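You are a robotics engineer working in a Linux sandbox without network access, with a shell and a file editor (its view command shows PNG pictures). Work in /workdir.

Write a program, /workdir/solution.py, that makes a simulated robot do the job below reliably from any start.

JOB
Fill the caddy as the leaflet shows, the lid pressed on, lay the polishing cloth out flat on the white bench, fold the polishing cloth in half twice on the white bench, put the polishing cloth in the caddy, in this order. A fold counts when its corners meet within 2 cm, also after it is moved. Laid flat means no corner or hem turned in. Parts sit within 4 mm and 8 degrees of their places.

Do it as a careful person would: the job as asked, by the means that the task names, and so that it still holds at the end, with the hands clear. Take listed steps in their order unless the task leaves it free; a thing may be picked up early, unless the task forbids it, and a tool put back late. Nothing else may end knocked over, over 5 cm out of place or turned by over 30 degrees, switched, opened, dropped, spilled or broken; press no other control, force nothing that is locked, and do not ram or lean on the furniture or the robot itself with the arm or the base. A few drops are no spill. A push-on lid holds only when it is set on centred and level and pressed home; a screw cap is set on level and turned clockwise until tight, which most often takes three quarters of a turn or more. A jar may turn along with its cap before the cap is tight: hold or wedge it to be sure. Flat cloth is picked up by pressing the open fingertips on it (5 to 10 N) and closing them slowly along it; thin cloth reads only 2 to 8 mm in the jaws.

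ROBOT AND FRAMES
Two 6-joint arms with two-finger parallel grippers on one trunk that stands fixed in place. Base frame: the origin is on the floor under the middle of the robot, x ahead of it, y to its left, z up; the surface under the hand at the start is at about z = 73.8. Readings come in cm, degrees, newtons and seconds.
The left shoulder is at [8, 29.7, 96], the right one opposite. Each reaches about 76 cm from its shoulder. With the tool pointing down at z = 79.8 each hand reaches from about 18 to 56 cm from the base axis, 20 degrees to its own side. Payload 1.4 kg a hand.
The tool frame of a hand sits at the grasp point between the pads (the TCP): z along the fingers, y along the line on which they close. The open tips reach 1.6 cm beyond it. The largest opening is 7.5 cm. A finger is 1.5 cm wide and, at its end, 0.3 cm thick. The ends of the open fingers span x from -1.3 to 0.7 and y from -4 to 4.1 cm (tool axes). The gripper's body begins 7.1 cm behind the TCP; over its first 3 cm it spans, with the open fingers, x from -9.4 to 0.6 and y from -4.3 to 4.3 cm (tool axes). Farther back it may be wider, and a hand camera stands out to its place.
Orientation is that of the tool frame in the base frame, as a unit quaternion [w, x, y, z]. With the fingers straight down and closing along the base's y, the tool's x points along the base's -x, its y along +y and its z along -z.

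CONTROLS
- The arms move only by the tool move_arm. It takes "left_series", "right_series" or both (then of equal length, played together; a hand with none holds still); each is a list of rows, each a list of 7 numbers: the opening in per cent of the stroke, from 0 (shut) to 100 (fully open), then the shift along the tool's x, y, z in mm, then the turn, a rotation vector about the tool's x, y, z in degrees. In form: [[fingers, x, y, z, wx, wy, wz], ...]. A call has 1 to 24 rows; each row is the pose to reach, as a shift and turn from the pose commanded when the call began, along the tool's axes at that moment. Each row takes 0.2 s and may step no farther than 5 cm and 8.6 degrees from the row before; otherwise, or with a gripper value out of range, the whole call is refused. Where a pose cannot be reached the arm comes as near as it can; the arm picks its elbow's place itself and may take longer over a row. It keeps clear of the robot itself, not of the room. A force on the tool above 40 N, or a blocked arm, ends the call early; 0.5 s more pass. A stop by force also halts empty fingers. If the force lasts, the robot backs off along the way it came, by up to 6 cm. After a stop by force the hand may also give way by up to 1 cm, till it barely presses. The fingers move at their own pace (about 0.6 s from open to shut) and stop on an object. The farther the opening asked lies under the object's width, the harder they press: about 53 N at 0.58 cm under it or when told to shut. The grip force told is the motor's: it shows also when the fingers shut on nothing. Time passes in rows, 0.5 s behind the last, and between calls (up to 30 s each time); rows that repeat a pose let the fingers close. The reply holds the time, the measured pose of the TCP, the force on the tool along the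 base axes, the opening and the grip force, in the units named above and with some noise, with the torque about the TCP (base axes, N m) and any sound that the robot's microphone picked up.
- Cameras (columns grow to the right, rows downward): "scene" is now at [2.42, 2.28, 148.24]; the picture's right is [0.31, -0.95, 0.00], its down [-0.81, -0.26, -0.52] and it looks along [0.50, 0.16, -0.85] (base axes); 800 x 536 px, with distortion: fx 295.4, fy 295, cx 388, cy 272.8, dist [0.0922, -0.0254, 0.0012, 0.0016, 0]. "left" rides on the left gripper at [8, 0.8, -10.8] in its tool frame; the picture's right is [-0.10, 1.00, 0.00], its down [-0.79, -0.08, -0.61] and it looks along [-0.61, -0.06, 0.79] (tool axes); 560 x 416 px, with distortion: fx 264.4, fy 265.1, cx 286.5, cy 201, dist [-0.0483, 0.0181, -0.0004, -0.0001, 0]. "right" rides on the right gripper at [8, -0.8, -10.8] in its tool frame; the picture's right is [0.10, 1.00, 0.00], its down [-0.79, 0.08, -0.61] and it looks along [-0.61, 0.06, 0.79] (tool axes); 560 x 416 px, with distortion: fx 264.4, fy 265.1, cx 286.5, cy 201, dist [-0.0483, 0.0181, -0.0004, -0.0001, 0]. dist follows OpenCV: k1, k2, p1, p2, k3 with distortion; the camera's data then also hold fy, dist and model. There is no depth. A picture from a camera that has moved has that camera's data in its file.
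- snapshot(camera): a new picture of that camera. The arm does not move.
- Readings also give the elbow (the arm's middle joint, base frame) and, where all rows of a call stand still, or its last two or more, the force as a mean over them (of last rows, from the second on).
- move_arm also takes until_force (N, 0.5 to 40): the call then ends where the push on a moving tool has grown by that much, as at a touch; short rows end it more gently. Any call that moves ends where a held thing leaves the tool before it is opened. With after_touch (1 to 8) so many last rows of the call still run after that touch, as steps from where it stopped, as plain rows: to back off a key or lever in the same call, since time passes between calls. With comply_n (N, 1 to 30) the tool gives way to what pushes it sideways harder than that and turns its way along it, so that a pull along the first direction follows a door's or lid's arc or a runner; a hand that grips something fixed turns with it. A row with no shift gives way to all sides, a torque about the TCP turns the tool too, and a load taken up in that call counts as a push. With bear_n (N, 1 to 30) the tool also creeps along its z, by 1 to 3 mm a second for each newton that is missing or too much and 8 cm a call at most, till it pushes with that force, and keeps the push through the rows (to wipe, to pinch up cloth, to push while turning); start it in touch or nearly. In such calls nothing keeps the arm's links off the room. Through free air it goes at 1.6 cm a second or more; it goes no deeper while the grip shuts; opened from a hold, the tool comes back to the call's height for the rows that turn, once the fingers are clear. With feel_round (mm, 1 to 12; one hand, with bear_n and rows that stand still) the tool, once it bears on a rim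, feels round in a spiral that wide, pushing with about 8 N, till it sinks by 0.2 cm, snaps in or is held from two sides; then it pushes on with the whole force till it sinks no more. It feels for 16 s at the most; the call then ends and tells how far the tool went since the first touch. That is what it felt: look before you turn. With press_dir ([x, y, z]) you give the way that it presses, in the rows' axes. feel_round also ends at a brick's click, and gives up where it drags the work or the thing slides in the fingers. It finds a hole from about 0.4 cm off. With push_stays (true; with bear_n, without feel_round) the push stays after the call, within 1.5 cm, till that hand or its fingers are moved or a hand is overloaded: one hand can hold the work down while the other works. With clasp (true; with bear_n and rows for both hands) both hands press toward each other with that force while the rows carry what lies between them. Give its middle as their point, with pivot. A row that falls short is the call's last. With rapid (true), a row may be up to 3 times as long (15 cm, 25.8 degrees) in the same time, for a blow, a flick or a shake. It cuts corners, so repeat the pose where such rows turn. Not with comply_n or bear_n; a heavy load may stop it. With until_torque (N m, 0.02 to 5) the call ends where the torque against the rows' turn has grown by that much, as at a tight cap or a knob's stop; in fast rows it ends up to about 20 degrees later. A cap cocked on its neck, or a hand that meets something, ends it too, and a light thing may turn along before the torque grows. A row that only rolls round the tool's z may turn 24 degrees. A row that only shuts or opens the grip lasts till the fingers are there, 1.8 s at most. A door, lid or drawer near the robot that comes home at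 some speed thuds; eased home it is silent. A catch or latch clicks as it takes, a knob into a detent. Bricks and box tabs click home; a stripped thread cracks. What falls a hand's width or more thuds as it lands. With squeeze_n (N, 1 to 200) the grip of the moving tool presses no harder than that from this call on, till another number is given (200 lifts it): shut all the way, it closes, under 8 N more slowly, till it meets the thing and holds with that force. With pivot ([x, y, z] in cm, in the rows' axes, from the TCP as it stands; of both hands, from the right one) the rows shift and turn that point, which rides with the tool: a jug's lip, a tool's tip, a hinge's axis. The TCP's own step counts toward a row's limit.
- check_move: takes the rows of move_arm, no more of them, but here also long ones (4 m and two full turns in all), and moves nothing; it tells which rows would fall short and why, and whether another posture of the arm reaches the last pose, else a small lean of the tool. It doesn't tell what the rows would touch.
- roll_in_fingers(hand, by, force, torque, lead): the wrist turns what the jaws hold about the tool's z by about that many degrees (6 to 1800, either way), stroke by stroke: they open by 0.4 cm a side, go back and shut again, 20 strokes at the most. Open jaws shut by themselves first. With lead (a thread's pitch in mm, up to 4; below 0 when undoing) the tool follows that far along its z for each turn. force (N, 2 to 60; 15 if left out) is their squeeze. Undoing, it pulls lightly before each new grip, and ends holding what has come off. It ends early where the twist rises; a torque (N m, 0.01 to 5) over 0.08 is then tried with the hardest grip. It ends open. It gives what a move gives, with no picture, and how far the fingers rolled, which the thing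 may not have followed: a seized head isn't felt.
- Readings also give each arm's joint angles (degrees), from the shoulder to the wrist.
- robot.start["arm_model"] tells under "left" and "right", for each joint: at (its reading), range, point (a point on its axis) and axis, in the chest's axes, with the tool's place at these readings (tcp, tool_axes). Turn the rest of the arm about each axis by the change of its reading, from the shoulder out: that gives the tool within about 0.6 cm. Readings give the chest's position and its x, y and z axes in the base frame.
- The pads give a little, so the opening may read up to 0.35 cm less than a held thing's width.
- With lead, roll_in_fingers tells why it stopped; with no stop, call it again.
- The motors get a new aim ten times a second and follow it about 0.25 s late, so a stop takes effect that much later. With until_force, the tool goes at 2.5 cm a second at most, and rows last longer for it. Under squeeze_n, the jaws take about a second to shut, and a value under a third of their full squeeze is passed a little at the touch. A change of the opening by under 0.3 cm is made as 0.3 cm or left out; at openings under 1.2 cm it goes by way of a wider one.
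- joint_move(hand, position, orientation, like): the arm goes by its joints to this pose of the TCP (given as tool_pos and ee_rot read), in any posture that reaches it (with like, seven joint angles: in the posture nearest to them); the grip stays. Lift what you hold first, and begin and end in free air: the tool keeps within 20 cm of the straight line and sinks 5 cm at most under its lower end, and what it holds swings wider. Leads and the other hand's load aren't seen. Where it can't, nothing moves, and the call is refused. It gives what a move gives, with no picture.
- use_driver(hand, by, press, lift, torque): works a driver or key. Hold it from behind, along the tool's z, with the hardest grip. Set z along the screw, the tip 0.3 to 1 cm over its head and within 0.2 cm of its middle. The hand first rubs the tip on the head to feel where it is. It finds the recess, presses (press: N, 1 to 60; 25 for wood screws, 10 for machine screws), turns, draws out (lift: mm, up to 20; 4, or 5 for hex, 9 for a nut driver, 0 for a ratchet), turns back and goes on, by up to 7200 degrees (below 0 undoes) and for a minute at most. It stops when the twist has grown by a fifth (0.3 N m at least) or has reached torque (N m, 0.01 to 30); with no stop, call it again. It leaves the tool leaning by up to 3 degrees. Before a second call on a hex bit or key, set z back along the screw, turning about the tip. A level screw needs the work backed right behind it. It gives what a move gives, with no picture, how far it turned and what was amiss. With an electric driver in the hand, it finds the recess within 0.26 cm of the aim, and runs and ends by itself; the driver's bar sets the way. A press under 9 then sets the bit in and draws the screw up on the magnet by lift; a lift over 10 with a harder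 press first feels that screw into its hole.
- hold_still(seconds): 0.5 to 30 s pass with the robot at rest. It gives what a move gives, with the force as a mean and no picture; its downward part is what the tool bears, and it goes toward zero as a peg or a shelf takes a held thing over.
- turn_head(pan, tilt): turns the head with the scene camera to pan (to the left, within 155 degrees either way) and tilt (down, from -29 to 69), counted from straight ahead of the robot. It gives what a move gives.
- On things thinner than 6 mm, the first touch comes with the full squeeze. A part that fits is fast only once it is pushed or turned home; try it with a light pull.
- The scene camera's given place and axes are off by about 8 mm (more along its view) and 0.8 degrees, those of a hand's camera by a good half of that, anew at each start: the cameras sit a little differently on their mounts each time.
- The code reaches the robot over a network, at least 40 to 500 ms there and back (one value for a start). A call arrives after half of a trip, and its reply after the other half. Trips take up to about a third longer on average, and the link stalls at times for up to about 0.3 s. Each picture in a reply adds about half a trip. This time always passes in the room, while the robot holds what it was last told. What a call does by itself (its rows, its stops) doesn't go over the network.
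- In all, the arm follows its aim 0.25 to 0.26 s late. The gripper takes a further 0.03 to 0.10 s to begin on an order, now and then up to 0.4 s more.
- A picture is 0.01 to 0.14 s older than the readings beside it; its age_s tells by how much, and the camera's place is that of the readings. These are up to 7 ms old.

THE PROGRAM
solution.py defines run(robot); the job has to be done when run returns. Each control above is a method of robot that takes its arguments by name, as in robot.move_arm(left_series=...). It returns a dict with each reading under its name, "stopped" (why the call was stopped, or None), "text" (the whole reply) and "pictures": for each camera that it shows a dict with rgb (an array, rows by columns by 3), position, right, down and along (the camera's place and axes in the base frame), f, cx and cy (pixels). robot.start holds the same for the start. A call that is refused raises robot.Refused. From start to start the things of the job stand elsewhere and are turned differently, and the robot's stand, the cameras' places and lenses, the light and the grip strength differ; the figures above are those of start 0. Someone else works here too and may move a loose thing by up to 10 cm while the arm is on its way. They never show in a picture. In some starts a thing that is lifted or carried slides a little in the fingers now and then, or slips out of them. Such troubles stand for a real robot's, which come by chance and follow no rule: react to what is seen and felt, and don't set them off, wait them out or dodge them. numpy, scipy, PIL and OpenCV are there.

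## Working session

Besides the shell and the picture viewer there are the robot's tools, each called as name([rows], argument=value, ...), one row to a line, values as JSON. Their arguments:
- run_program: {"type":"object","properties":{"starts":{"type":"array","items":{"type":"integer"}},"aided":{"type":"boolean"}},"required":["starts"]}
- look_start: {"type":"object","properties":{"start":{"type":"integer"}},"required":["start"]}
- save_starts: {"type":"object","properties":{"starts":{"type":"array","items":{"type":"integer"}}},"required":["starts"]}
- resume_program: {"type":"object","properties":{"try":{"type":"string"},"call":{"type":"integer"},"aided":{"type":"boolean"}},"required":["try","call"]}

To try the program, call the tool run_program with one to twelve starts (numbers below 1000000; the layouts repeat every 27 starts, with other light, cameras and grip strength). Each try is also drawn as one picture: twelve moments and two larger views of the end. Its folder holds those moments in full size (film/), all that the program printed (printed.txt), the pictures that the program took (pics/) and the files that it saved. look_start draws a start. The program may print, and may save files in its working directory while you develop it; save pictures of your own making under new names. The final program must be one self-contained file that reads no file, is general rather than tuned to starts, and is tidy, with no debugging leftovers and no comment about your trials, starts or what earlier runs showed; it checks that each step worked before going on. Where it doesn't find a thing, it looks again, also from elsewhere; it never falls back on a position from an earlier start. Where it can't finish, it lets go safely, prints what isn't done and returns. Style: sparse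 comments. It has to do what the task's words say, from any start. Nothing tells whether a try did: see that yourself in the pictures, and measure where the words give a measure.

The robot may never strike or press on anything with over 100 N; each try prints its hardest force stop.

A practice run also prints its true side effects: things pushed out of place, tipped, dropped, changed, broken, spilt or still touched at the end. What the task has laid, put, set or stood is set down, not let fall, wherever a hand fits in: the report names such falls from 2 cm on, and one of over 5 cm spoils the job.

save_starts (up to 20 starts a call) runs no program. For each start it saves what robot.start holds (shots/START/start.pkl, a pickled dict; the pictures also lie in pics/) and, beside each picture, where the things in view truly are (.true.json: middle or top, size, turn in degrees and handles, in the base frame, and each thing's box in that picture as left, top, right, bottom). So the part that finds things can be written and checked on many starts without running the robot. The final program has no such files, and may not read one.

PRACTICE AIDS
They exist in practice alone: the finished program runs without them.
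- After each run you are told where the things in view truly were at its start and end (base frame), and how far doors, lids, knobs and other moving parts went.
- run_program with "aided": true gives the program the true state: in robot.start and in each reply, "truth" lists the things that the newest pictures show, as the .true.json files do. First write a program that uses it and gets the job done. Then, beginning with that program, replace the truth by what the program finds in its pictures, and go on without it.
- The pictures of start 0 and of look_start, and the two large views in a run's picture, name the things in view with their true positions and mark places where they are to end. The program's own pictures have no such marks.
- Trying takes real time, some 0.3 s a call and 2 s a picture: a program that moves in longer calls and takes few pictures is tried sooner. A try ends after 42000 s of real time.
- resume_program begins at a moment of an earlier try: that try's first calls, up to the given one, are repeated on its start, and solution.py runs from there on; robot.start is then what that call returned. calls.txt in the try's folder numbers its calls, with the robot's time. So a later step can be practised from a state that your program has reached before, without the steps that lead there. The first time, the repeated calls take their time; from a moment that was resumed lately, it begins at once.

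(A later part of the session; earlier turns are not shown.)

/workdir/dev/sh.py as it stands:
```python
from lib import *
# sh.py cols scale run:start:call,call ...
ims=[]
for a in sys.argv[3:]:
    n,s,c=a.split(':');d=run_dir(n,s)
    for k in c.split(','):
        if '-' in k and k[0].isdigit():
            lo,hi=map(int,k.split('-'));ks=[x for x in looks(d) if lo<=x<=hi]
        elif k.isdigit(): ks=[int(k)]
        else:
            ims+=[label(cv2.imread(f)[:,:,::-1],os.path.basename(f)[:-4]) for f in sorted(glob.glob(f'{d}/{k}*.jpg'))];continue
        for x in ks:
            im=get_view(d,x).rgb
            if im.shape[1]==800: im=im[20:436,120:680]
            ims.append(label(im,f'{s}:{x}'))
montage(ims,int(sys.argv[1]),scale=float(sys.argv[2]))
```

```bash
cd /workdir/dev; cat hands.py; cat t106.py
```

```text
# ---------------------------------------------------------------- pinching and carrying cloth

PINCH_TILTS = (0, 12, -12, 24, 35, -24, 46, -35)
LEAST_GAP = 0.07
MARGIN = 1.1
BANK = 50
WIDE = 7.0
FARTHEST = 80
BENCH_FRICTION = 1.1


def lowest_tip(R):
    """From the TCP to where the shut fingers would touch the bench."""
    tips = FINGER_OUTLINE[2:5] * [1, 0, 1] @ R.T
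    weight = np.exp((tips[:, 2].min() - tips[:, 2]) / 0.25)
    return np.r_[(weight @ tips / weight.sum())[:2], tips[:, 2].min()]


def stance_at(point, azimuth, tilt=0.0, bank=0.0):
    return np.r_[point, azimuth, tilt, bank]


def moved(stance, shift):
    return np.r_[stance[:3] + shift, stance[3:]]


def banked(stance, bank):
    return np.r_[stance[:5], bank]


def gone_along(stance, corner, found):
    """The stance, gone along with a corner to where that was found."""
    offset = stance[:3] - corner.point
    point = found.at(offset @ corner.along, offset @ corner.inward)
    return np.r_[point[:2], stance[2], stance[3] + wrap(heading(found.inward) - heading(corner.inward)), stance[4:]]


def drawn_back(stance):
    """From where the hand's camera has the spot in view."""
    return moved(stance, (UP - toward(stance[3]) * np.tan(np.radians(max(stance[4], 0)))) * 5.5)


def withdrawn(stance, outward):
    return moved(stance, outward * 3.8 + UP * 2.0) * [1, 1, 1, 1, 1, 0.7]


def drag_at(corner):
    """The force with which a fingertip sweeps toward a corner, for each newton that it presses."""
    return BENCH_FRICTION * unit(0.27 * corner.inward - corner.along) - UP


class Sweep(namedtuple("Sweep", "start end aside bite bank short low thickness dislike width pointed hand tilt",
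                       defaults=[None, False, None, 0])):
    """A grip that leaves no kink: the lower finger slides along a hem, toward a corner, and gradually under it."""

    def stance(self, corner, along, inward, height, bank):
        point = corner.at(along, inward, height)
        ahead = heading(point - arm_root(self.hand))
        return stance_at(point, ahead + wrap(heading(corner.along) - ahead), self.tilt, bank * corner.spin)

    def opened(self, corner, along, inward, height, bank, gap=WIDE):
        """With the tip of the lower finger at this place."""
        slope = np.radians(bank)
        return self.stance(corner, along, inward + np.cos(slope) * gap / 2, height + np.sin(slope) * (gap / 2 + 0.3), bank)

    def watching(self, corner):
        return self.stance(corner, *((4, -1) if self.width else (-1, 0)), 0, 0)

    def closing(self, corner, gap):
        rise = 1 - 0.7 * gap / WIDE
        return self.opened(corner.pointed() if self.pointed else corner, self.aside,
                           self.bite * np.sqrt(1 + self.pointed) + 0.3 * rise, rise, self.bank, gap)

    def course(self, corner, bank=15, shares=(0, 0.12, 0.42, 0.75, 1)):
        way = [self.opened(corner, self.start + share * (self.end - self.start), np.interp(share, (0.05, 1), (-0.5, self.bite)),
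                           np.interp(share, (0.75, 1), (0, 0.2)), np.interp(share, (0.45, 0.95), (bank, self.bank))) for share in shares]
        return way + [self.closing(corner, WIDE)]

    def holding(self, corner, back, rise, bank):
        """With the held hem over a corner's hem, or some way inward of it and higher."""
        return self.stance(corner.pointed() if self.pointed else corner, self.aside, self.short + back, self.low + rise, bank)


class Pincher(Packer):
    """Works with stances: the fingertips' place, then the tool's azimuth, tilt and bank."""

    def __init__(self, robot):
        super().__init__(robot)
        self.stance, self.wary = {}, 0.0

    def clash(self, between):
        return 0.4 * max(0, 4 + self.wary - between) ** 2 if between > 1.5 else np.inf

    def reach(self, hand, stance):
        """Joint readings for a stance, and how far the fingers have to lean outward to get there."""
        ahead = heading(stance[:3] - arm_root(hand))
        axes = rot_z(np.clip(stance[3] - ahead, -118, 118)) @ rot_x(stance[5]) @ tool_axes(0, stance[4])

        def leaning(lean):
            R = rot_z(ahead) @ rot_y(-lean) @ axes
            T = pose(R, stance[:3] - lowest_tip(R))
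            q = self.solve(hand, T, False)
            slack = np.minimum(q - JOINT_MIN, JOINT_MAX - q)[1:5].min()
            return q, 0.0 if slack > 2.5 else 0.01 + norm((self.world.tool(hand, q) - T)[:3, 3])

        misses = {}
        for lean in range(0, 100, 8):
            q, misses[lean] = leaning(lean)
            if not misses[lean]:
                for less in (4, 2, 1) if lean else ():
                    nearer, miss = leaning(lean - less)
                    q, lean = (q, lean) if miss else (nearer, lean - less)
                return q, lean
        lean = min(misses, key=misses.get)
        return leaning(lean)[0], lean if misses[lean] < 0.1 else np.inf

    def tips(self, hand):
        tool = self.tool(hand)
        return tool[:3, 3] + lowest_tip(tool[:3, :3])

    def eased(self, hand, stance):
        """The stance, banked away from the robot so that it needs less of a lean."""
        away, best = np.sign(left_of(toward(stance[3])) @ (stance[:3] - arm_root(hand))), (np.inf, stance)
        for change in range(0, 64, 4):
            if change < best[0]:
                trial = banked(stance, stance[5] + away * change)
                best = min(best, (change + 2.5 * self.reach(hand, trial)[1], trial), key=by_score)
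        return best[1]

    def strain(self, hand, way, exact):
        """How awkward it is for an arm to pass through these stances, the first ones with no lean. Also gives its balls."""
        qs, cost, inward = [], 0.0, np.sign(way[-1][5]) * left_of(toward(way[-1][3]))
        for stance in [*way, withdrawn(way[-1], -inward)]:
            q, lean = self.reach(hand, stance)
            low = stance[2] < self.world.level + 3.5
            twisted = max(abs(stance[3] - heading(stance[:3] - arm_root(hand))), abs(q[5]) + 2, 100) - 100
            if np.isinf(lean) or (low and twisted > 23) or (len(qs) < exact and lean > 3):
                return np.inf, None
            qs.append(q)
            cost += (lean / (35 if low else 200)) ** 2 + (twisted / (25 if low else 60)) ** 2
        if way[-1][5]:
            fingers = fk(hand, qs[-2])[:3, 2]
            cost += (max(0, abs(way[-1][5]) - np.degrees(np.arctan2(fingers @ inward, -fingers[2]))) / 12) ** 1.5
        room = self.room(hand, qs, 1.5 if way[-1][5] else 4.0, skip=[OTHER[hand], "cloth"]).min()
        if exact > 1:
            room = min(room, *self.room(hand, qs[:exact], WIDE, skip=[OTHER[hand], "cloth"]))
            cost += self.reach(hand, way[-1])[1] / 5
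        if exact:
            hovering = self.reach(hand, drawn_back(way[0]))[0]
            cost += 3 * max(0, -self.room(hand, [hovering], 4.0, skip=[OTHER[hand], "cloth"])[0])
        return (cost + 6 * max(0, 1 + self.wary / 2 - room), [arm_balls(hand, q) for q in qs]) if room > 0.2 else (np.inf, None)

    def choose(self, ways, leeway, pinching=True, flip=0.0, passing=()):
        """Turns each hand within the leeway, and tilts it, so that its way can be gone. Gives (cost, ways)."""
        found = {}
        for hand, way in ways.items():
            way, found[hand] = np.array(way), []
            if norm((way[:, :3] - arm_root(hand)) * LEVEL).max() > FARTHEST:
                return np.inf, None
            roll = way[0, 3] - heading(way[0, :3] - arm_root(hand))
            trials = [(2 * (off / leeway) ** 2 + ((tilt - way[0, 4]) / 45) ** 2 + flip * turn / 180 + (BANK - bank) / 9, off, turn, tilt, bank)
                      for off in np.linspace(-leeway, leeway, 9 if leeway > 30 else 5) for turn in (0, 180)[:1 + pinching]
                      for tilt in PINCH_TILTS for bank in (BANK, 40, 30, 15)[:4 if way[-1, 5] else 1]]
            for cost, off, turn, tilt, bank in sorted(trials):
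                azimuths = way[:, 3] + (wrap(roll + off + turn) - roll if pinching else off)
                banks = np.r_[way[0, 5], np.clip(way[1:, 5], -bank, bank)] * (-1 if turn else 1)
                trial = np.c_[way[:, :3], azimuths, [tilt] * len(way), banks]
                strain, balls = self.strain(hand, trial, pinching)
                strain += max([self.clash(apart(balls[0], other)) for other in passing if balls], default=0)
                if strain < np.inf:
                    found[hand].append((cost + strain, {hand: trial}, balls))
                if len(found[hand]) >= (4 if passing else 16 * len(ways)):
                    break
            if not found[hand]:
                return np.inf, None
        if len(ways) == 1:
            return min(found[hand], key=by_score)[:2]
        best = (np.inf, None)
        for a, b in sorted(itertools.product(*found.values()), key=lambda pair: pair[0][0] + pair[1][0]):
            if a[0] + b[0] < best[0]:
                best = min(best, (a[0] + b[0] + self.clash(min(map(apart, a[2], b[2]))), {**a[1], **b[1]}), key=by_score)
        return best

    def carry(self, ways, step=2.0, free=False):
        """Takes the hands together through their stances."""
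        rows = {hand: [] for hand in ways}
        for goals in zip(*ways.values()):
            changes = np.array([goal - self.stance[hand] for hand, goal in zip(ways, goals)])
            count = int(max(norm(changes[:, :3]).max() / step, np.abs(changes[:, 3:]).max() / 6)) + 1
            for hand, goal in zip(ways, goals):
                between = np.linspace(self.stance[hand], goal, count + 1)[1:]
                rows[hand] += [(self.reach(hand, stance)[0], self.grip[hand]) for stance in between]
                self.stance[hand] = goal
        for hand, series in rows.items() if free else []:
            before, (last, grip) = series[-2][0] if len(series) > 1 else self.q[hand], series.pop()
            series += [(before + share * (last - before), grip) for share in (0.45, 0.8, 1)]
        for _ in range(3):
            why = self.follow(rows, free)
            if not why or "left the tool" not in why:
                break
            done = np.argmin(sum(norm(np.array([q for q, _ in rows[hand]]) - self.q[hand]) for hand in ways))
            rows = {hand: series[done:] for hand, series in rows.items()}
        for hand in ways if why else []:
            self.stance[hand] = np.r_[self.tips(hand), self.stance[hand][3:]]
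        return why

    def hover(self, hand, stance, opening):
        self.stance[hand] = drawn_back(stance)
        if self.travel(hand, self.reach(hand, self.stance[hand])[0], opening):
            self.wary = min(self.wary + 1.5, 4.5)
            raise Slip(f"the {hand} hand didn't get to the cloth")

    def touch(self, hand, stance, force):
        """Sets the fingertips down and presses on."""
        self.carry({hand: [moved(stance, UP * 3), moved(stance, UP * 1.4)]}, 1.2, free=True)
        dbg("touch", self, hand, self.tips(hand) - self.stance[hand][:3])
        if norm((self.tips(hand) - stance[:3]) * LEVEL) > 0.2:
            self.carry({hand: [moved(stance, UP * 1.1)]}, free=True)
        self.carry({hand: [stance]}, 0.5)
        for _ in range(3):
            q = self.reach(hand, stance)[0]
            self.play({hand: [(self.pushing(hand, q, -UP * force), self.grip[hand])] * 2})
            sunk = stance[2] - self.tips(hand)[2]
            if sunk < 0.2:
                break
            stance = moved(stance, -UP * sunk)
        dbg("touch", self, hand, self.tips(hand) - self.stance[hand][:3])

    def bear(self, rows, force, **options):
        """Presses on through each hand's rows of (stance, opening)."""
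        return self.play({hand: [(self.pushing(hand, self.reach(hand, stance)[0], -UP * force), gap) for stance, gap in series]
                          for hand, series in rows.items()}, **options)

    def pinch(self, stances, inward, grip):
        """The outer finger pushes the cloth's edge up against the inner one; then the jaws shut in the air."""
        def closing(stance, gap):
            return moved(stance, inward * (opening - gap) / 2)

        opening = grip.bite + MARGIN
        for hand, stance in stances.items():
            self.touch(hand, stance, grip.force)
        for gap in np.linspace(opening, grip.half, 5)[1:]:
            for _ in range(3):
                if not self.bear({hand: [(closing(stance, gap), gap)] * 2 for hand, stance in stances.items()}, grip.force, squeeze_n=8):
                    break
        dbg("half", self, stances)
        stances = {hand: closing(stance, grip.half) for hand, stance in stances.items()}
        self.stance.update(stances)
        self.carry({hand: [moved(stance, (UP + inward * 0.75) * grip.lift)] for hand, stance in stances.items()}, 1.0)
        self.play({hand: [(self.order[hand], 0.0)] * 2 for hand in stances})
        self.carry({hand: [moved(stance, UP * 2 + inward * 1.5)] for hand, stance in stances.items()}, 1.0)
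        dbg("pinch", self, stances)

    def climbed(self, hand):
        """How much of the lower finger's end the cloth hides."""
        view, tool, run = self.look(hand), self.tool(hand), np.arange(0, 3.5, 0.1)
        pad = np.c_[0.6 + 0 * run, -np.sign(tool[2, 1]) * (WIDE / 2 + 0.05 + 0.08 * run), 1.55 - run]
        return 0.1 * np.sum(sample(yellowness(view), view.project(apply(tool, pad))) > 0.3)

    def wedging(self, grip, corner):
        """Near 1, the drag bends the arm down as much as the bench bends it up, and the fingertip jams."""
        q = self.reach(grip.hand, grip.course(corner)[3])[0]
        rise = jacobian(grip.hand, q)[2]
        return 1 + (rise @ self.give(grip.hand, q, drag_at(corner))) / (rise @ self.give(grip.hand, q, UP))

    def sweep(self, grip, corner, bank, press, least):
        hand, start = grip.hand, grip.course(corner, bank)[0]
        self.grip[hand] = WIDE
        self.touch(hand, start, 4)
        corner = corner.shifted(UP * (self.tips(hand)[2] - start[2]))
        shares = np.linspace(0, 1, 22)
        *stroke, end = grip.course(corner, bank, shares)
        push = np.outer(np.interp(shares, (0.75, 1), (press, 0)), drag_at(corner))
        for part in np.array_split(np.arange(len(stroke)), 4 if self.wedging(grip, corner) > 0.5 else 1):
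            if self.follow({hand: [(self.reach(hand, stroke[k])[0], WIDE) for k in part]}, False, {hand: push[part]}):
                return
            push += UP * 1.8 * max(0, (self.tips(hand) - stroke[part[-1]][:3]) @ corner.along - 0.8)
            dbg("lag", self, float((self.tips(hand) - stroke[part[-1]][:3]) @ corner.along), self.state[hand + "_wrist_force"][2])
        self.stance[hand] = stroke[-1]
        self.carry({hand: [end]}, 0.5)
        climbed = self.climbed(hand)
        dbg("tell", self, "under", hand, corner)
        if climbed >= least:
            self.follow({hand: [(self.reach(hand, grip.closing(corner, gap))[0], gap) for gap in np.linspace(WIDE, 1, 13)]}, False)
            self.stance[hand] = grip.closing(corner, 0)
            self.follow({hand: [(self.reach(hand, self.stance[hand])[0], 0.0)] * 3}, False, squeeze_n=8)
            self.jaws(hand, 0.0)
        dbg("sweep", self, hand, bank, self.gap(hand), float(climbed))

    def has_cloth(self, hand):
        return self.grip[hand] == 0 and self.gap(hand) > LEAST_GAP

    def let_go(self, hands, outward, opening=4.0):
        """Opens the jaws and draws them off the cloth's edge."""
        self.play({hand: [(self.order[hand], opening)] * 2 for hand in hands})
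        ends = {hand: withdrawn(self.stance[hand], outward) for hand in hands}
        self.carry({hand: [end, np.r_[moved(end, UP * 5 - outward * 2)[:5], 0]] for hand, end in ends.items()}, 1.0)

    def vantage(self, hands, eyes, point, half=0.0, passing=()):
        """Takes a hand's camera to the best of these (cost, place), to see a point and so far to its sides. Gives that hand, if any."""
        best = (10, None, None)
        for hand, (cost, eye), turn, dip in itertools.product(hands, eyes, (0, 25, -25, 50, -50), (13, 21)):
            ray = unit(point - eye)
            ahead, aside, up = rot_z(-heading(ray) - turn) @ ray
            R = tool_axes(heading(ray) + turn, np.degrees(np.arctan2(ahead, -up)) - dip)
            q = self.solve(hand, pose(R, eye - R @ self.world.mount(hand)[:3, 3])) if abs(aside) < 0.45 and cost < best[0] else None
            room = 0 if q is None else self.room(hand, [q], STROKE, skip=[OTHER[hand], "cloth"])[0]
            if room > 1.5:
                rays = np.linspace(point + np.outer([-1, 0, 1], half * left_of(ray)), eye, 30)
                cost += (1 + half / 2) * max(0, 1.5 - self.distance(rays + UP * (not half), ["cloth"]).min()) + max(0, 3 - room)
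                cost += abs(turn) / 100 + (q[5] / 120) ** 2 + np.abs(q - self.q[hand]).max() / 200
                cost += max([self.clash(apart(arm_balls(hand, q), arm_balls(OTHER[hand], other))) for other in passing], default=0)
                best = min(best, (cost, hand, q), key=by_score)
        _, hand, q = best
        dbg("watch", self, best[0])
        if hand:
            self.park([] if passing else [OTHER[hand]], passing=[q])
            with contextlib.suppress(Blocked):
                return None if self.travel(hand, q, STROKE) else hand

    def make_way(self, ways):
        for hand, way in ways.items() if len(ways) == 1 else []:
            self.park([OTHER[hand]], passing=[self.reach(hand, stance)[0] for stance in way])
import sys,glob,re
for d in sorted(glob.glob(f'/workdir/runs/{sys.argv[1]}_*')):
    out='';lags=[]
    for l in open(d+'/log.txt'):
        w=l.split()
        if len(w)<4: continue
        if w[2]=='CLOTH':
            if w[3]=='0': flat='a%s z%s'%(w[5][1:],max(map(float,re.findall(r'\[([^]]*)\]',l)[-1].split())) if '[' in l else '')
            elif out and not out.endswith('}'): m=re.search(r'MEET \[([^]]*)\] all \S+ xy (\S+)',l);out+=' {%s}'%(m and (' '.join(m[1].split()) if w[3]=='1' else m[2]))
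        if w[2]=='FOLD' and 'tow' in l:
            if out: print(out)
            out=d[-3:]+':'+w[0]+' '+flat
        if w[2]=='lag': lags.append(float(w[3]))
        if w[2]=='sweep': out+=' %s%s:%s/%s/L%.1f'%(w[3][0],w[4],w[5][1:] if float(w[5])<1 else 'x' if float(w[5])>5 else w[5],w[6][:3],max(lags+[0]));lags=[]
    if out: print(out)
```

```bash
cd /workdir/dev; for a in "289 325 372" "295 528 590" "296 334 394" "294 256 331"; do set -- $a; echo "== $1"; ./lg 141 $1 $2 $3 "follow|route|obs|touch" 150 | grep -v " lag " | head -18; done
```

```text
== 289
325 640s obs None caddy 0.84 err [-1.12 -0.35 0.81]
325 640s obs None stand 0.90 err [-0.95 -0.13 0.81]
325 640s CLOTH 0 area 0.99 flaw 0.63 [-0.8 0.2 0.2 -0.6] 0.80 0.50 open 0.97 [0.2 1.8 2.1 0.1] 
325 640s STAGE s325
325 640s FOLD 3.42 l t12 r t24 pin t36 tow 16
325 640s route left 66 0.14 [2.6 2.6]
327 651s follow l n30 [ 0.28 1.09 -0.56 -0.05 0.04 -0.05] 
327 651s route right 44 0.70 [2.6 2.5]
328 656s follow r n21 [-0.9 0.02 0.14 -0.12 -0.16 -0.56] 
329 658s follow r n8 [-0.5 0.24 0.05 -0.08 -0.05 -0.6 ] 
329 658s touch right [ 0.23 -0.34 -0.17]
330 660s follow r n3 [-0.24 0.09 -0.07 0.19 0.25 -0.26] 
331 661s follow r n3 [-0.19 -0.04 0.21 -0.34 -0.2 -0.01] 
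333 663s touch right [-0.12 -0.3 -0.33]
334 663s corner [-0.2 -0.4] seen-true [-0.9 0.1 -0.1]
335 668s follow l n16 [-0.27 -0.09 0.38 -0.01 -0.54 -0.03] 
335 668s touch left [-0.39 -0.16 -0.13]
336 669s follow l n3 [ 0.34 0.02 -0.06 -0.31 -0.14 -0.05] 
== 295
528 951s obs None caddy 0.85 err [-0.3 -1.3 0.08]
528 951s obs None stand 0.32 err [-1.5 0.09 0.08]
528 951s track None stand 0.90 [59.31 5.27 73.88] False
528 951s obs None stand 1.00 err [ 0.27 -1.31 0.08]
528 951s CLOTH 0 area 0.96 flaw 0.80 [-1. -0.3 -1. -0.3] 0.90 0.50 open 0.95 [0.8 0.1 1.9 1.1] 
528 951s STAGE s528
528 951s FOLD 42.59 l t24 r t24 pin t36 tow 16
528 951s route left 78 0.30 [ 2.6 -2.43]
530 962s follow l n25 [-1.89 0.07 -0.39 0.65 -2.76 2.19] 
530 962s route right 54 0.44 [2.6 2.24]
531 967s follow r n18 [ 1.09 0.77 0.02 0.68 -1.71 1.46] 
532 969s follow r n8 [ 0.66 0.05 -0.38 0.24 -0.53 0.35] 
532 969s touch right [-0.39 0.34 0.1 ]
533 970s follow r n3 [ 0.32 0.1 -0.46 0.52 -0.41 0. ] 
534 971s follow r n3 [ 0.08 -0.16 -0.58 0.57 -0.05 0.1 ] 
535 972s touch right [-0.05 0.12 0.25]
536 972s corner [ 0.4 -1. ] seen-true [-1.3 -0.1 -1. ]
537 977s follow l n18 [ 0.93 0.17 0.54 -0.41 0.92 -0.75] 
== 296
334 716s obs None caddy 0.88 err [-0.46 -0.13 -0.1 ]
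334 716s obs None stand 1.00 err [-0.52 -0.08 -0.1 ]
334 716s CLOTH 0 area 0.98 flaw 1.01 [-0.3 -1.3 -0. 0. ] 0.80 1.10 open 0.97 [0.1 0.1 0.1 2.5] 
334 716s STAGE s334
334 716s FOLD 5.22 l t12 r t24 pin t36 tow 16
334 716s route left 49 0.80 [2.6 2.6]
335 723s follow l n23 [ 1.08 0.31 0.54 -0.66 -1.17 1.07] 
335 723s route right 49 0.72 [2.6 2.52]
336 728s follow r n16 [ 0.85 0.43 0.15 0.5 -1.13 0.66] 
337 730s follow r n8 [ 0.25 0.33 0.12 -0.1 -0.33 0.44] 
337 730s touch right [-0.25 -0.01 -0.34]
338 731s follow r n3 [ 0.13 -0.1 0.09 -0.12 -0.02 0.19] 
339 733s follow r n3 [ 0.01 -0.22 -0.15 0.17 -0.07 0.08] 
340 734s touch right [-0.03 0.09 0.02]
341 734s corner [-0.3 -0. ] seen-true [-0.6 -0.4 -0. ]
342 739s follow l n16 [ 0.54 0.28 -0.46 0.56 -0.38 0.54] 
342 739s touch left [ 0.12 0.19 -0.05]
343 740s follow l n3 [ 0.22 0.12 -0.38 0.38 -0.19 0.07] 
== 294
256 422s obs None caddy 0.92 err [-1.11 -0.69 0.52]
256 422s obs None stand 0.91 err [-0.92 -0.56 0.52]
256 422s CLOTH 0 area 0.96 flaw 0.77 [-0.3 -0.6 -0.6 -1. ] 0.70 0.20 open 0.95 [1.3 1.4 0.2 1.5] 
256 422s STAGE s256
256 422s FOLD 4.31 r t12 l t24 pin t36 tow 16
256 422s route right 45 0.45 [2.6 2.25]
257 429s follow r n21 [-1.18 0.55 -0.05 0.51 0.57 -0.64] 
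257 429s route left 92 0.09 [2.6 1.64]
259 439s follow l n34 [-0.71 0.28 0.03 0.41 1.03 -0.58] 
260 441s follow l n8 [ 0.07 0.2 -0.2 0.5 0.14 0.29] 
260 441s touch left [-0.13 0.08 -0.05]
261 442s follow l n3 [ 0.04 0.12 -0.18 -0.05 0.05 -0.01] 
263 444s touch left [-0.12 0.08 -0.42]
264 444s corner [ 0.4 -0.3] seen-true [ 0.6 -0.1 -0.1]
265 448s follow r n17 [-0.35 0.15 0.32 0.12 0.31 -0.54] 
265 448s touch right [ 0.07 -0.38 -0.29]
266 450s follow r n3 [-0.16 0.04 -0.41 -0.21 0.11 -0.39] 
267 451s follow r n3 [-0.11 -0.41 0.4 -0.19 0.15 -0.06] 
```

```bash
cd /workdir/dev; cat lg; for a in "289 325 372" "296 334 394" "294 256 331"; do set -- $a; echo "== $1"; ./lg 141 $1 $2 $3 | grep -E " (corner|sweep|under|tell) |under" | cut -c1-150; done
```

```text
#!/bin/bash
# lg run start from to [exclude]
d=$(ls -d /workdir/runs/$(printf %03d $1)_start$2* | head -1)
awk -v a=$3 -v b=$4 '$1+0>=a&&$1+0<=b' $d/log.txt | grep -v "${5:-zzzz}" | cut -c1-${6:-130} | tr -s ' '
== 289
334 663s corner [-0.2 -0.4] seen-true [-0.9 0.1 -0.1]
342 679s T l under 7.00 tip [2.8 4.6 1.8] b 36 l 0 0[1.1 0.8 0.3] 
342 679s sweep left 15 7.00 0.00
347 688s corner [-0.3 0.2] seen-true [-1.1 0.1 -0.3]
355 704s T l under 7.00 tip [2.8 4.8 1.9] b 36 l 0 0[1.6 0.8 0.1] 
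355 704s sweep left 10 7.00 0.00
360 713s corner [ 0. -0.] seen-true [-1. 0.1 -0.4]
367 728s T l under 7.00 tip [2.9 4.8 1.9] b 36 l 0 0[1.2 1.3 2.2] 
370 734s sweep left 22 0.20 0.00
== 296
341 734s corner [-0.3 -0. ] seen-true [-0.6 -0.4 -0. ]
349 750s T l under 7.01 tip [2.8 4.4 2.3] b 36 l 0 1[0.4 1.7 0.3] 
349 750s sweep left 15 7.01 0.20
354 760s corner [-0.3 0.3] seen-true [-0.7 -0.5 -0. ]
360 774s T l under 7.01 tip [2.6 4.5 2.3] b 36 l 0 1[0.6 2.3 0.4] 
360 774s sweep left 10 7.01 0.30
365 783s corner [-0.1 0.2] seen-true [-0.9 -0.4 -0. ]
372 798s T l under 7.01 tip [2.7 4.8 2.5] b 36 l 0 1[0.8 2.3 0.4] 
375 805s sweep left 22 0.00 0.50
380 813s corner [-0. 0.] seen-true [-0.8 -0.5 -0. ]
386 826s T l under 7.01 tip [2.7 4.8 2.5] b 36 l 0 1[0.8 2.4 0.4] 
389 833s sweep left 18 0.00 0.50
== 294
264 444s corner [ 0.4 -0.3] seen-true [ 0.6 -0.1 -0.1]
271 458s T r under 7.04 tip [2.7 4.6 2.6] b -36 l 0 2[-1.1 1.1 1.2] 
274 464s sweep right 15 0.20 1.00
278 469s corner [-0.2 -0.9] seen-true [-1.9 -0.2 -1.3]
285 482s T l under 6.96 tip [6.3 2.6 1.4] b 36 l 0 1[1.9 0.1 1.4] 
285 482s sweep left 15 6.96 0.00
290 490s corner [-0. -0.1] seen-true [-1.9 -0.3 -1.3]
297 503s T l under 7.00 tip [5.0 3.2 1.5] b 36 l 0 1[1.9 0.3 1.4] 
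297 503s sweep left 10 7.00 0.00
302 511s corner [0.1 0. ] seen-true [-2. -0.2 -1.3]
309 524s T l under 6.96 tip [4.7 3.5 1.5] b 36 l 0 1[1.6 0.5 1.1] 
312 529s sweep left 22 0.00 0.00
317 536s corner [ 0. -0.2] seen-true [-1.8 -0.1 -1. ]
324 548s T l under 7.00 tip [3.0 4.6 1.8] b 36 l 0 1[1.1 1.7 0.7] 
327 554s sweep left 18 0.00 0.50
```

```bash
cd /workdir/dev; python sh.py 4 0.85 141:289:334,342,355,367 141:296:341,349,360,372 141:294:278,285,309,324
```

```text
(no output)
```

View /workdir/v/a.png

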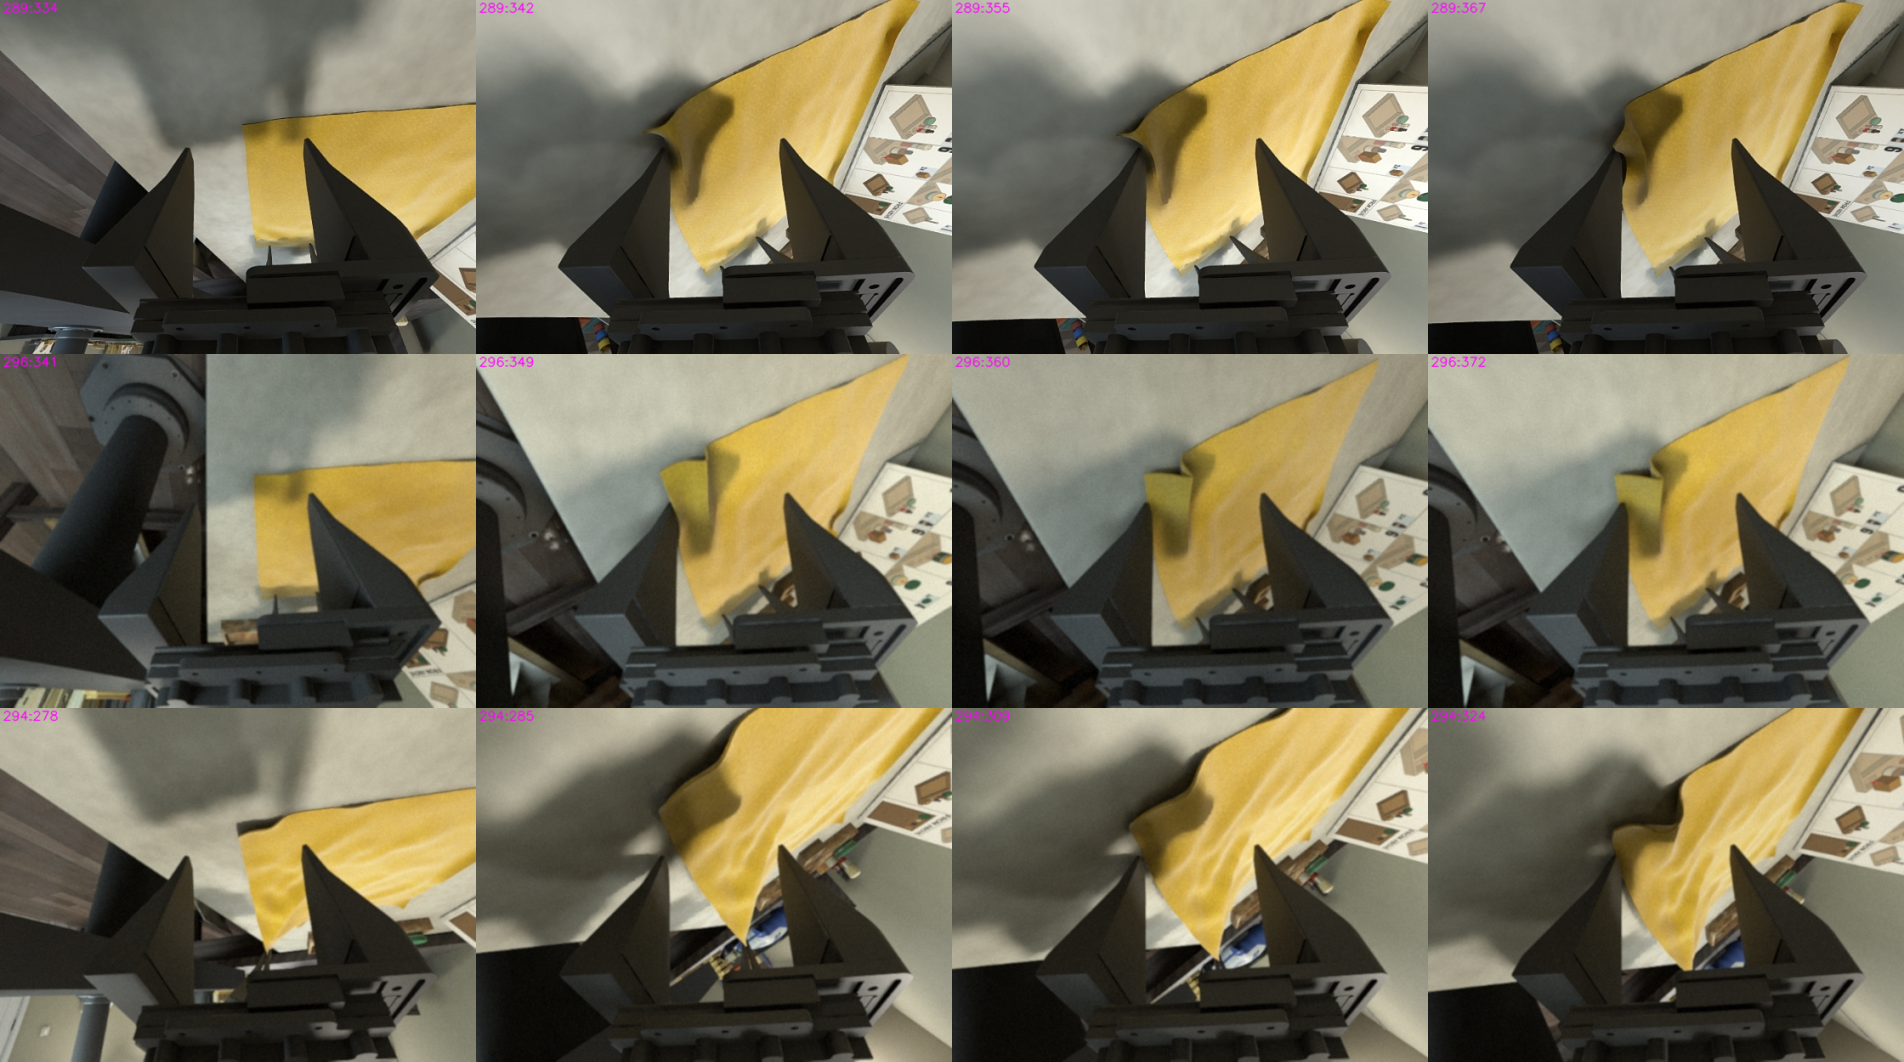

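```bash
cd /workdir/dev; sed -n 75,170p kin.py; cat rig.py
```

```text
def untwist(T):
    return np.r_[T[:3, 3], turn_of(T[:3, :3])]


def blend(A, B, t):
    return A @ twist(t * untwist(inv(A) @ B))


def wrap(a, period=360.0):
    return (a + period / 2) % period - period / 2


def heading(v):
    return np.degrees(np.arctan2(v[1], v[0]))


def toward(a):
    return np.array([np.cos(np.radians(a)), np.sin(np.radians(a)), 0.0])


def tool_axes(azimuth, tilt):
    """Jaws level, fingers leaning from straight down toward the azimuth."""
    return rot_z(azimuth) @ rot_y(-tilt) @ np.diag([-1.0, 1.0, -1.0])


# ---------------------------------------------------------------- arm model

SHOULDER_OUT, UPPER_ARM, WRIST_LINK = 2.0, 26.4, 7.4
FOREARM = np.array([24.5, 0.0, 6.0])
WRIST_TO_TCP = np.array([4.4, 0.0, 16.63])
TOOL_AT_ZERO = np.array([[0.0, 0, 1], [0, 1, 0], [-1, 0, 0]])
JOINT_MIN = np.array([-145.0, -52, 27, -87, -86, -116])
JOINT_MAX = np.array([145.0, 116, 172, 87, 86, 116])


def arm_root(hand):
    return np.array([6.0, 30.0 * SIDE[hand], 96.0])


def chain(hand, q):
    """Tool pose and the points shoulder, elbow, forearm's end, wrist."""
    R = rot_z(q[0])
    shoulder = arm_root(hand) + R[:, 0] * SHOULDER_OUT
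    R = R @ rot_y(q[1])
    elbow = shoulder + R[:, 2] * UPPER_ARM
    R = R @ rot_y(q[2] - 90)
    fore = elbow + R @ FOREARM
    R = R @ rot_y(q[3])
    wrist = fore + R[:, 0] * WRIST_LINK
    R = R @ rot_z(q[4]) @ rot_x(q[5]) @ TOOL_AT_ZERO
    return pose(R, wrist + R @ WRIST_TO_TCP), np.array([shoulder, elbow, fore, wrist])


def fk(hand, q):
    return chain(hand, q)[0]


def ik(hand, T, strict=True):
    R = T[:3, :3]
    w = T[:3, 3] - R @ WRIST_TO_TCP - arm_root(hand)
    q1 = heading(w)
    M = rot_z(-q1) @ R @ TOOL_AT_ZERO.T
    q5 = np.degrees(np.arcsin(np.clip(M[1, 0], -1, 1)))
    pitch = np.degrees(np.arctan2(-M[2, 0], M[0, 0]))
    q6 = np.degrees(np.arctan2(-M[1, 2], M[1, 1]))
    out = np.hypot(w[0], w[1]) - SHOULDER_OUT - WRIST_LINK * np.cos(np.radians(pitch))
    up = w[2] + WRIST_LINK * np.sin(np.radians(pitch))
    a, b = UPPER_ARM, norm(FOREARM)
    c = (out * out + up * up - a * a - b * b) / (2 * a * b)
    if strict and abs(c) > 1:
        return None
    bend = np.arccos(np.clip(c, -1, 1))
    q2 = np.degrees(np.arctan2(out, up) - np.arctan2(b * np.sin(bend), a + b * np.cos(bend)))
    q3 = np.degrees(bend + np.arctan2(FOREARM[2], FOREARM[0]))
    q = np.array([q1, q2, q3, wrap(pitch + 90 - q2 - q3), q5, q6])
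    if strict and ((q < JOINT_MIN) | (q > JOINT_MAX)).any():
        return None
    return q


def jacobian(hand, q):
    """Shift (cm) and turn (degrees) of the tool in base axes for each degree of a joint."""
    T, (shoulder, elbow, fore, wrist) = chain(hand, q)
    plane = rot_z(q[0])
    axes = np.array([UP, plane[:, 1], plane[:, 1], plane[:, 1],
                     (plane @ rot_y(q[1] + q[2] + q[3] - 90))[:, 2], T[:3, 2]])
    at = np.array([arm_root(hand), shoulder, elbow, fore, wrist, wrist])
    return np.vstack([np.radians(np.cross(axes, T[:3, 3] - at)).T, axes.T])


# ---------------------------------------------------------------- looking and moving

class Rig(Arms):
    """The arms and cameras in the room; poses here are true ones, as far as the pictures tell."""

    def __init__(self, robot):
        super().__init__(robot)
        views = {hand: View(robot.snapshot(camera=hand)["pictures"][hand]) for hand in HANDS}
        self.world = World({hand: inv(fk(hand, self.q[hand])) @ views[hand].told for hand in HANDS})
        self.world.q = self.q
        self.white = {}
        self.heap = np.zeros((0, 3))
        self.fingers_seen = {}
        for hand, view in views.items():
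            view.hand, view.q = hand, self.q[hand]
            self.fingers_seen[hand] = self.gap(hand) > 7 and self.world.observe_fingers(view, self.gap(hand)) > 0.7

    @property
    def bench(self):
        return self.world.place("bench")

    def tool(self, hand):
        return self.world.tool(hand, self.q[hand])

    def solve(self, hand, T, strict=True):
        q = ik(hand, T, strict)
        if q is None:
            return None
        q = q - self.world.joint_error(hand, q)
        if strict and ((q < JOINT_MIN) | (q > JOINT_MAX)).any():
            return None
        return np.clip(bent(q, JOINT_MIN[2]), JOINT_MIN, JOINT_MAX)

    def at_rest(self, hand, view):
        before, self.q[hand] = self.q[hand], ik(hand, view.told @ inv(self.world.mounts[hand]), False)
        return row_share(hand, before, self.q[hand]) < 0.04

    def look(self, hand=None):
        camera = hand or "scene"
        for _ in range(4):
            view = View(self.robot.snapshot(camera=camera)["pictures"][camera])
            if not hand or self.at_rest(hand, view):
                break
        view.hand = hand
        if hand:
            view.q = self.q[hand]
            self.world.arm_moved(hand, view.q)
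            if not self.fingers_seen[hand] and self.gap(hand) > 4 and not self.world.riders(hand):
                self.fingers_seen[hand] = self.world.observe_fingers(view, self.gap(hand)) > 0.7
        view.T = self.world.camera(view)
        back = inv(view.T)
        hidden = view.hull(apply(back, SHELF.corners + SHELF_AT), 3) & (hand is None)
        for other in HANDS:
            for points in gripper_parts(self.gap(other)):
                hidden |= view.hull(apply(back @ self.tool(other), points), 4)
            q = self.q[other] + self.world.joint_error(other, self.q[other])
            for a, b, radius in limbs(other, q) if other != hand else []:
                hidden |= view.hull(apply(back, np.vstack([a + BALL * (radius + 0.7), b + BALL * (radius + 0.7)])), 3)
        view.clear = ~hidden
        if "bench" in self.world.slot:
            self.balance(view)
        dbg("look", self, view)
        return view

    def balance(self, view):
        white, weight = bench_white(view, self.bench, ~self.cover(view, "bench"))
        total, sum_ = self.white.get(view.hand, (1e-3, 1e-3 * np.percentile(view.smooth, 70, axis=(0, 1))))
        self.white[view.hand] = total, sum_ = total + weight, sum_ + weight * white
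        view.white = sum_ / total

    def cover(self, view, name):
        """The pixels in which other things stand before this one."""
        def far(thing):
            return norm(self.world.place(thing)[:2, 3] - view.T[:2, 3])

        mask = np.zeros_like(view.clear)
        for other, on in self.world.on.items():
            if other in (name, "leaflet", self.world.on.get(name)) or self.world.on.get(name) in HANDS:
                continue
            if name in ("bench", "caddy") or on in HANDS or far(other) < far(name) - 1:
                mask |= view.hull(apply(inv(view.T) @ self.world.place(other), SHAPES[other].corners), 2)
        return mask

    def observe(self, view, name, need=0.5, commit=True):
        clear = view.clear
        edge_maps(view)
        view.clear = clear & ~self.cover(view, name)
        support = self.world.observe(view, name, need, commit)
        dbg("observe", self, view, name, support)
        view.clear = clear
        return support

    def in_sight(self, view, name):
        px = view.project(apply(self.world.place(name), np.vstack([P for _, P, _ in SHAPES[name].skin()])))
        return (view.shows(px) * (sample(np.float32(self.cover(view, name)), px) < 0.5)).mean()

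    def distance(self, points, skip=(), low=0.0):
        """From points to the walls and to whatever stands on the bench."""
        local = apply(inv(self.bench), points)
        room = np.minimum(BENCH_HALF[0] - local[..., 0], BENCH_HALF[1] - local[..., 1]) - 1.0
        beside = local[..., 1] + BENCH_HALF[1]
        room = np.minimum(room, np.maximum(beside + 1, local[..., 2] - 4))
        room = np.minimum(room, np.maximum(beside + 12, local[..., 2] - 19))
        for name in self.world.on:
            if name in skip or self.world.on[name] in HANDS:
                continue
            local = apply(inv(self.world.place(name)), points)
            if name == "leaflet":
                top = LEAFLET_FACE[2]
                before = local @ unit([-top[2], 0, top[0]])
                room = np.minimum(room, np.max([before, np.abs(local[..., 1]) - top[1], local[..., 2] - top[2]], 0) - 1)
            else:
                if name == "caddy":
                    in_tray = TRAY_HALF - np.abs(local - TRAY_MIDDLE)[..., :2].max(-1)
                    local[..., 2] += low + np.clip(in_tray, 0, CADDY_TOP - CADDY_FLOOR)
                near = (local[..., 2] ** 2 < 400) & (norm(local[..., :2]) < SHAPES[name].radius + 8)
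                room[near] = np.minimum(room[near], SHAPES[name].distance(local[near]))
        if len(self.heap) and "cloth" not in skip:
            room = np.minimum(room, spatial.cKDTree(self.heap).query(points, distance_upper_bound=11)[0] - 2.5)
        return np.minimum(room, 8)

    def rooms(self, hand, qs, gap, load=None, skip=()):
        """Free space round the arm and its load, for each set of joint readings: to things, the trunk and the other arm."""
        qs = [q + self.world.joint_error(hand, q) for q in qs]
        local = np.vstack(gripper_parts(gap))
        grounded = local[:, 2] > -2
        if load is not None:
            local, grounded = np.vstack([local, load]), np.r_[grounded, np.ones(len(load), bool)]
        balls = [limb_balls(hand, q) for q in qs]
        points = np.array([np.vstack([b, apply(fk(hand, q), local)]) for q, (b, _) in zip(qs, balls)])
        radii = np.r_[balls[0][1], np.zeros(len(local))]
        low = 1.3 * np.r_[0 * balls[0][1], grounded]
        things = (np.minimum(self.distance(points, skip, low), points[..., 2] - self.world.level + low) - radii).min(1)
        outer, size = points[:, 15:], radii[15:] + np.where(radii[15:] == CAMERA_SIZE, 4.0, 1.5)
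        own = np.minimum(SHELF.distance(outer - SHELF_AT), norm(outer - arm_root(hand) + UP * 2) - 6) - size
        own = np.minimum(own.min(1), (norm(points[..., :2] - [-2, 0]) - radii).min(1) - 6)
        other, between = OTHER[hand], np.full(len(qs), 8.0)
        if other not in skip:
            centres, sizes = limb_balls(other, self.q[other])
            jaws = apply(fk(other, self.q[other]), np.vstack(gripper_parts(self.gap(other)))[::3])
            balls = np.c_[np.vstack([centres, jaws]), np.r_[sizes, np.ones(len(jaws))]]
            between = [apart(np.c_[P, radii], balls) - 3.5 for P in points]
        return np.c_[things, own, between]

    def room(self, *arguments, **options):
        return self.rooms(*arguments, **options).min(1)

    def load(self, hand):
        for name in self.world.riders(hand):
            return apply(inv(self.tool(hand)) @ self.world.place(name), SHAPES[name].corners)
        return None

    def line(self, hand, goal, step=2.0, start=None, ease=True):
        """Joint readings along a straight way."""
        start = self.tool(hand) if start is None else start
        d = untwist(inv(start) @ goal)
        length = max(norm(d[:3]) / step, norm(d[3:]) / (2.2 * step), 0.01)
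        t = np.linspace(0, 1, int(np.ceil(length)) + 1)[1:]
        if ease:
            t = np.r_[t[:-1], 1 - 0.25 * t[0], 1]
        return [self.solve(hand, blend(start, goal, k), False) for k in t]

    def go(self, hand, qs, grip=None, **options):
        grip = self.grip[hand] if grip is None else grip
        return self.follow({hand: [(q, grip) for q in qs]}, **options)

    def glide(self, hand, goal, step=1.5, grip=None, **options):
        return self.go(hand, self.line(hand, goal, step), grip, **options)

    def jaws(self, hand, grip, rows=2, **options):
        return self.play({hand: [(self.order[hand], grip)] * rows}, **options)

    def detours(self, hand, ends):
        """Ways by the joints between two sets of readings, from the lowest to the most roundabout."""
        for out in (0, 9):
            for height, draw_in in ((0, 0), (8, 0), (12, 0), (16, 0), (20, 0), (25, 0), (25, 0.3), (34, 0.3)):
                sides = []
                for q in ends:
                    T = self.world.tool(hand, q)
                    up = shifted(T, UP * max(0, self.world.level + height - T[2, 3]) + [out * (T[0, 3] < 32), 0, 0])
                    sides.append([q] + self.line(hand, up, 1.5, T, False))
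                middle = through(sides[0][-1], sides[1][-1])
                middle += np.outer(np.sin(np.linspace(0, np.pi, len(middle))), [0, -110, 60, 0, 0, 0]) * draw_in
                yield np.vstack([sides[0], middle, sides[1][::-1]])
        dice = np.random.default_rng(0)
        for _ in range(80 * (not self.world.riders(hand))):
            yield through(ends[0], *(0.8 * a + 0.2 * b + dice.normal(0, 18, 6) for a, b in (ends, ends[::-1])), ends[1])

    def route(self, hand, goal, gap, load=None, skip=()):
        """The first way to the goal that has room to spare, else the one with most room."""
        ends = [self.q[hand], goal]
        tight = self.rooms(hand, ends, gap, load, skip)
        best = (-np.inf, None)
        for way in self.detours(hand, ends):
            way = np.clip([bent(q, JOINT_MIN[2]) for q in way], JOINT_MIN, JOINT_MAX)
            tips = np.array([fk(hand, q)[:3, 3] for q in way])
            allowed = np.min([tight[k] + 0.15 * norm(tips - tips[-k])[:, None] - 0.3 for k in (0, 1)], 0)
            spare = (self.rooms(hand, way, gap, load, skip) - np.minimum(allowed, 1.8)).min()
            if spare > best[0]:
                best = (spare, way)
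            if spare > 0:
                break
        dbg("route", self, hand, len(best[1]), best[0], tight.min(1))
        if best[0] < -1.6 or tight[1, 2] < -6:
            raise Blocked(f"the {hand} arm has no free way")
        return thinned(hand, best[1], 0.82 if self.synced[hand] and best[0] > 0 else 0.4)

    def travel(self, hand, goal, grip=None, load=None, skip=()):
        """Takes a hand to a pose, or to joint readings, round whatever is in its way."""
        goal = goal if goal.ndim == 1 else self.solve(hand, goal, False)
        load = self.load(hand) if load is None else load
        for _ in range(4):
            why = self.go(hand, self.route(hand, goal, max(self.gap(hand), grip or 0), load, skip), grip)
            if not why and not self.synced[hand] and self.room(hand, [self.q[hand]], self.gap(hand), load)[0] > 1.5:
                self.sync(hand)
            if not why or not why.startswith("short"):
                return why
            # Held off by the robot's own body: lifting the wrist frees the camera.
            self.go(hand, [np.clip(self.q[hand] - [0, 0, 0, 24, 0, 0], JOINT_MIN - 2, JOINT_MAX)])
        return why

    def hides(self, hand, q, watch):
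        """The share of the watched points that the arm hides from the head."""
        eye = np.array([2.0, 0.0, 148.0])
        centres, radii = limb_balls(hand, q)
        centres = np.vstack([centres, apply(fk(hand, q), [[-3, 0, -6], [0, 0, -1]])]) - eye
        aside = norm(np.cross(unit(watch - eye)[:, None], centres)) - np.r_[radii, 7, 5]
        return (aside.min(1) < 2.5).mean()

    def park(self, hands=HANDS, watch=None, passing=()):
        """Draws arms back to where they hide least of the watched points, and let the other arm pass."""
        if watch is None:
            watch = plane_grid(self.bench @ pose(p=[-13, 0, 0]), (20, 45), 5).reshape(-1, 3)
        for hand in hands:
            qs = [np.array([heading(self.bench[:3, 0]) + SIDE[hand] * turn, *bend, 0, 0])
                  for turn in (-60, -25, -10, 5, 25, 50, 80) for bend in ((-48, 100, 80), (-45, 130, 50), (15, 85, 55))]
            qs = [q for q in qs if abs(q[0]) < JOINT_MAX[0]]
            room = self.room(hand, qs, STROKE, skip=[OTHER[hand]])
            cost = [20 * self.hides(hand, q, watch) + max(0, 5 - free) + 0.004 * np.abs(q - self.q[hand]).max()
                    + 0.5 * (q[1] > 0) for q, free in zip(qs, room)]
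            for other in passing:
                cost += np.maximum([7 - apart(arm_balls(hand, q), arm_balls(OTHER[hand], other)) for q in qs], 0)
            for k in np.argsort(cost)[:3]:
                with contextlib.suppress(Blocked):
                    if np.abs(qs[k] - self.q[hand]).max() < 5 or not self.travel(hand, qs[k]):
                        break


def through(*stops):
    return np.vstack([np.linspace(a, b, int(np.abs(b - a).max() / 2) + 2) for a, b in zip(stops, stops[1:])])


def thinned(hand, way, pace=0.82):
    """As few of the joint readings as make rows of a good length, with a soft end."""
    kept = [way[0]]
    for q, following in zip(way[1:], way[2:]):
        if row_share(hand, kept[-1], following) > pace:
            kept.append(q)
    return kept[1:] + [0.25 * kept[-1] + 0.75 * way[-1], way[-1]]
```

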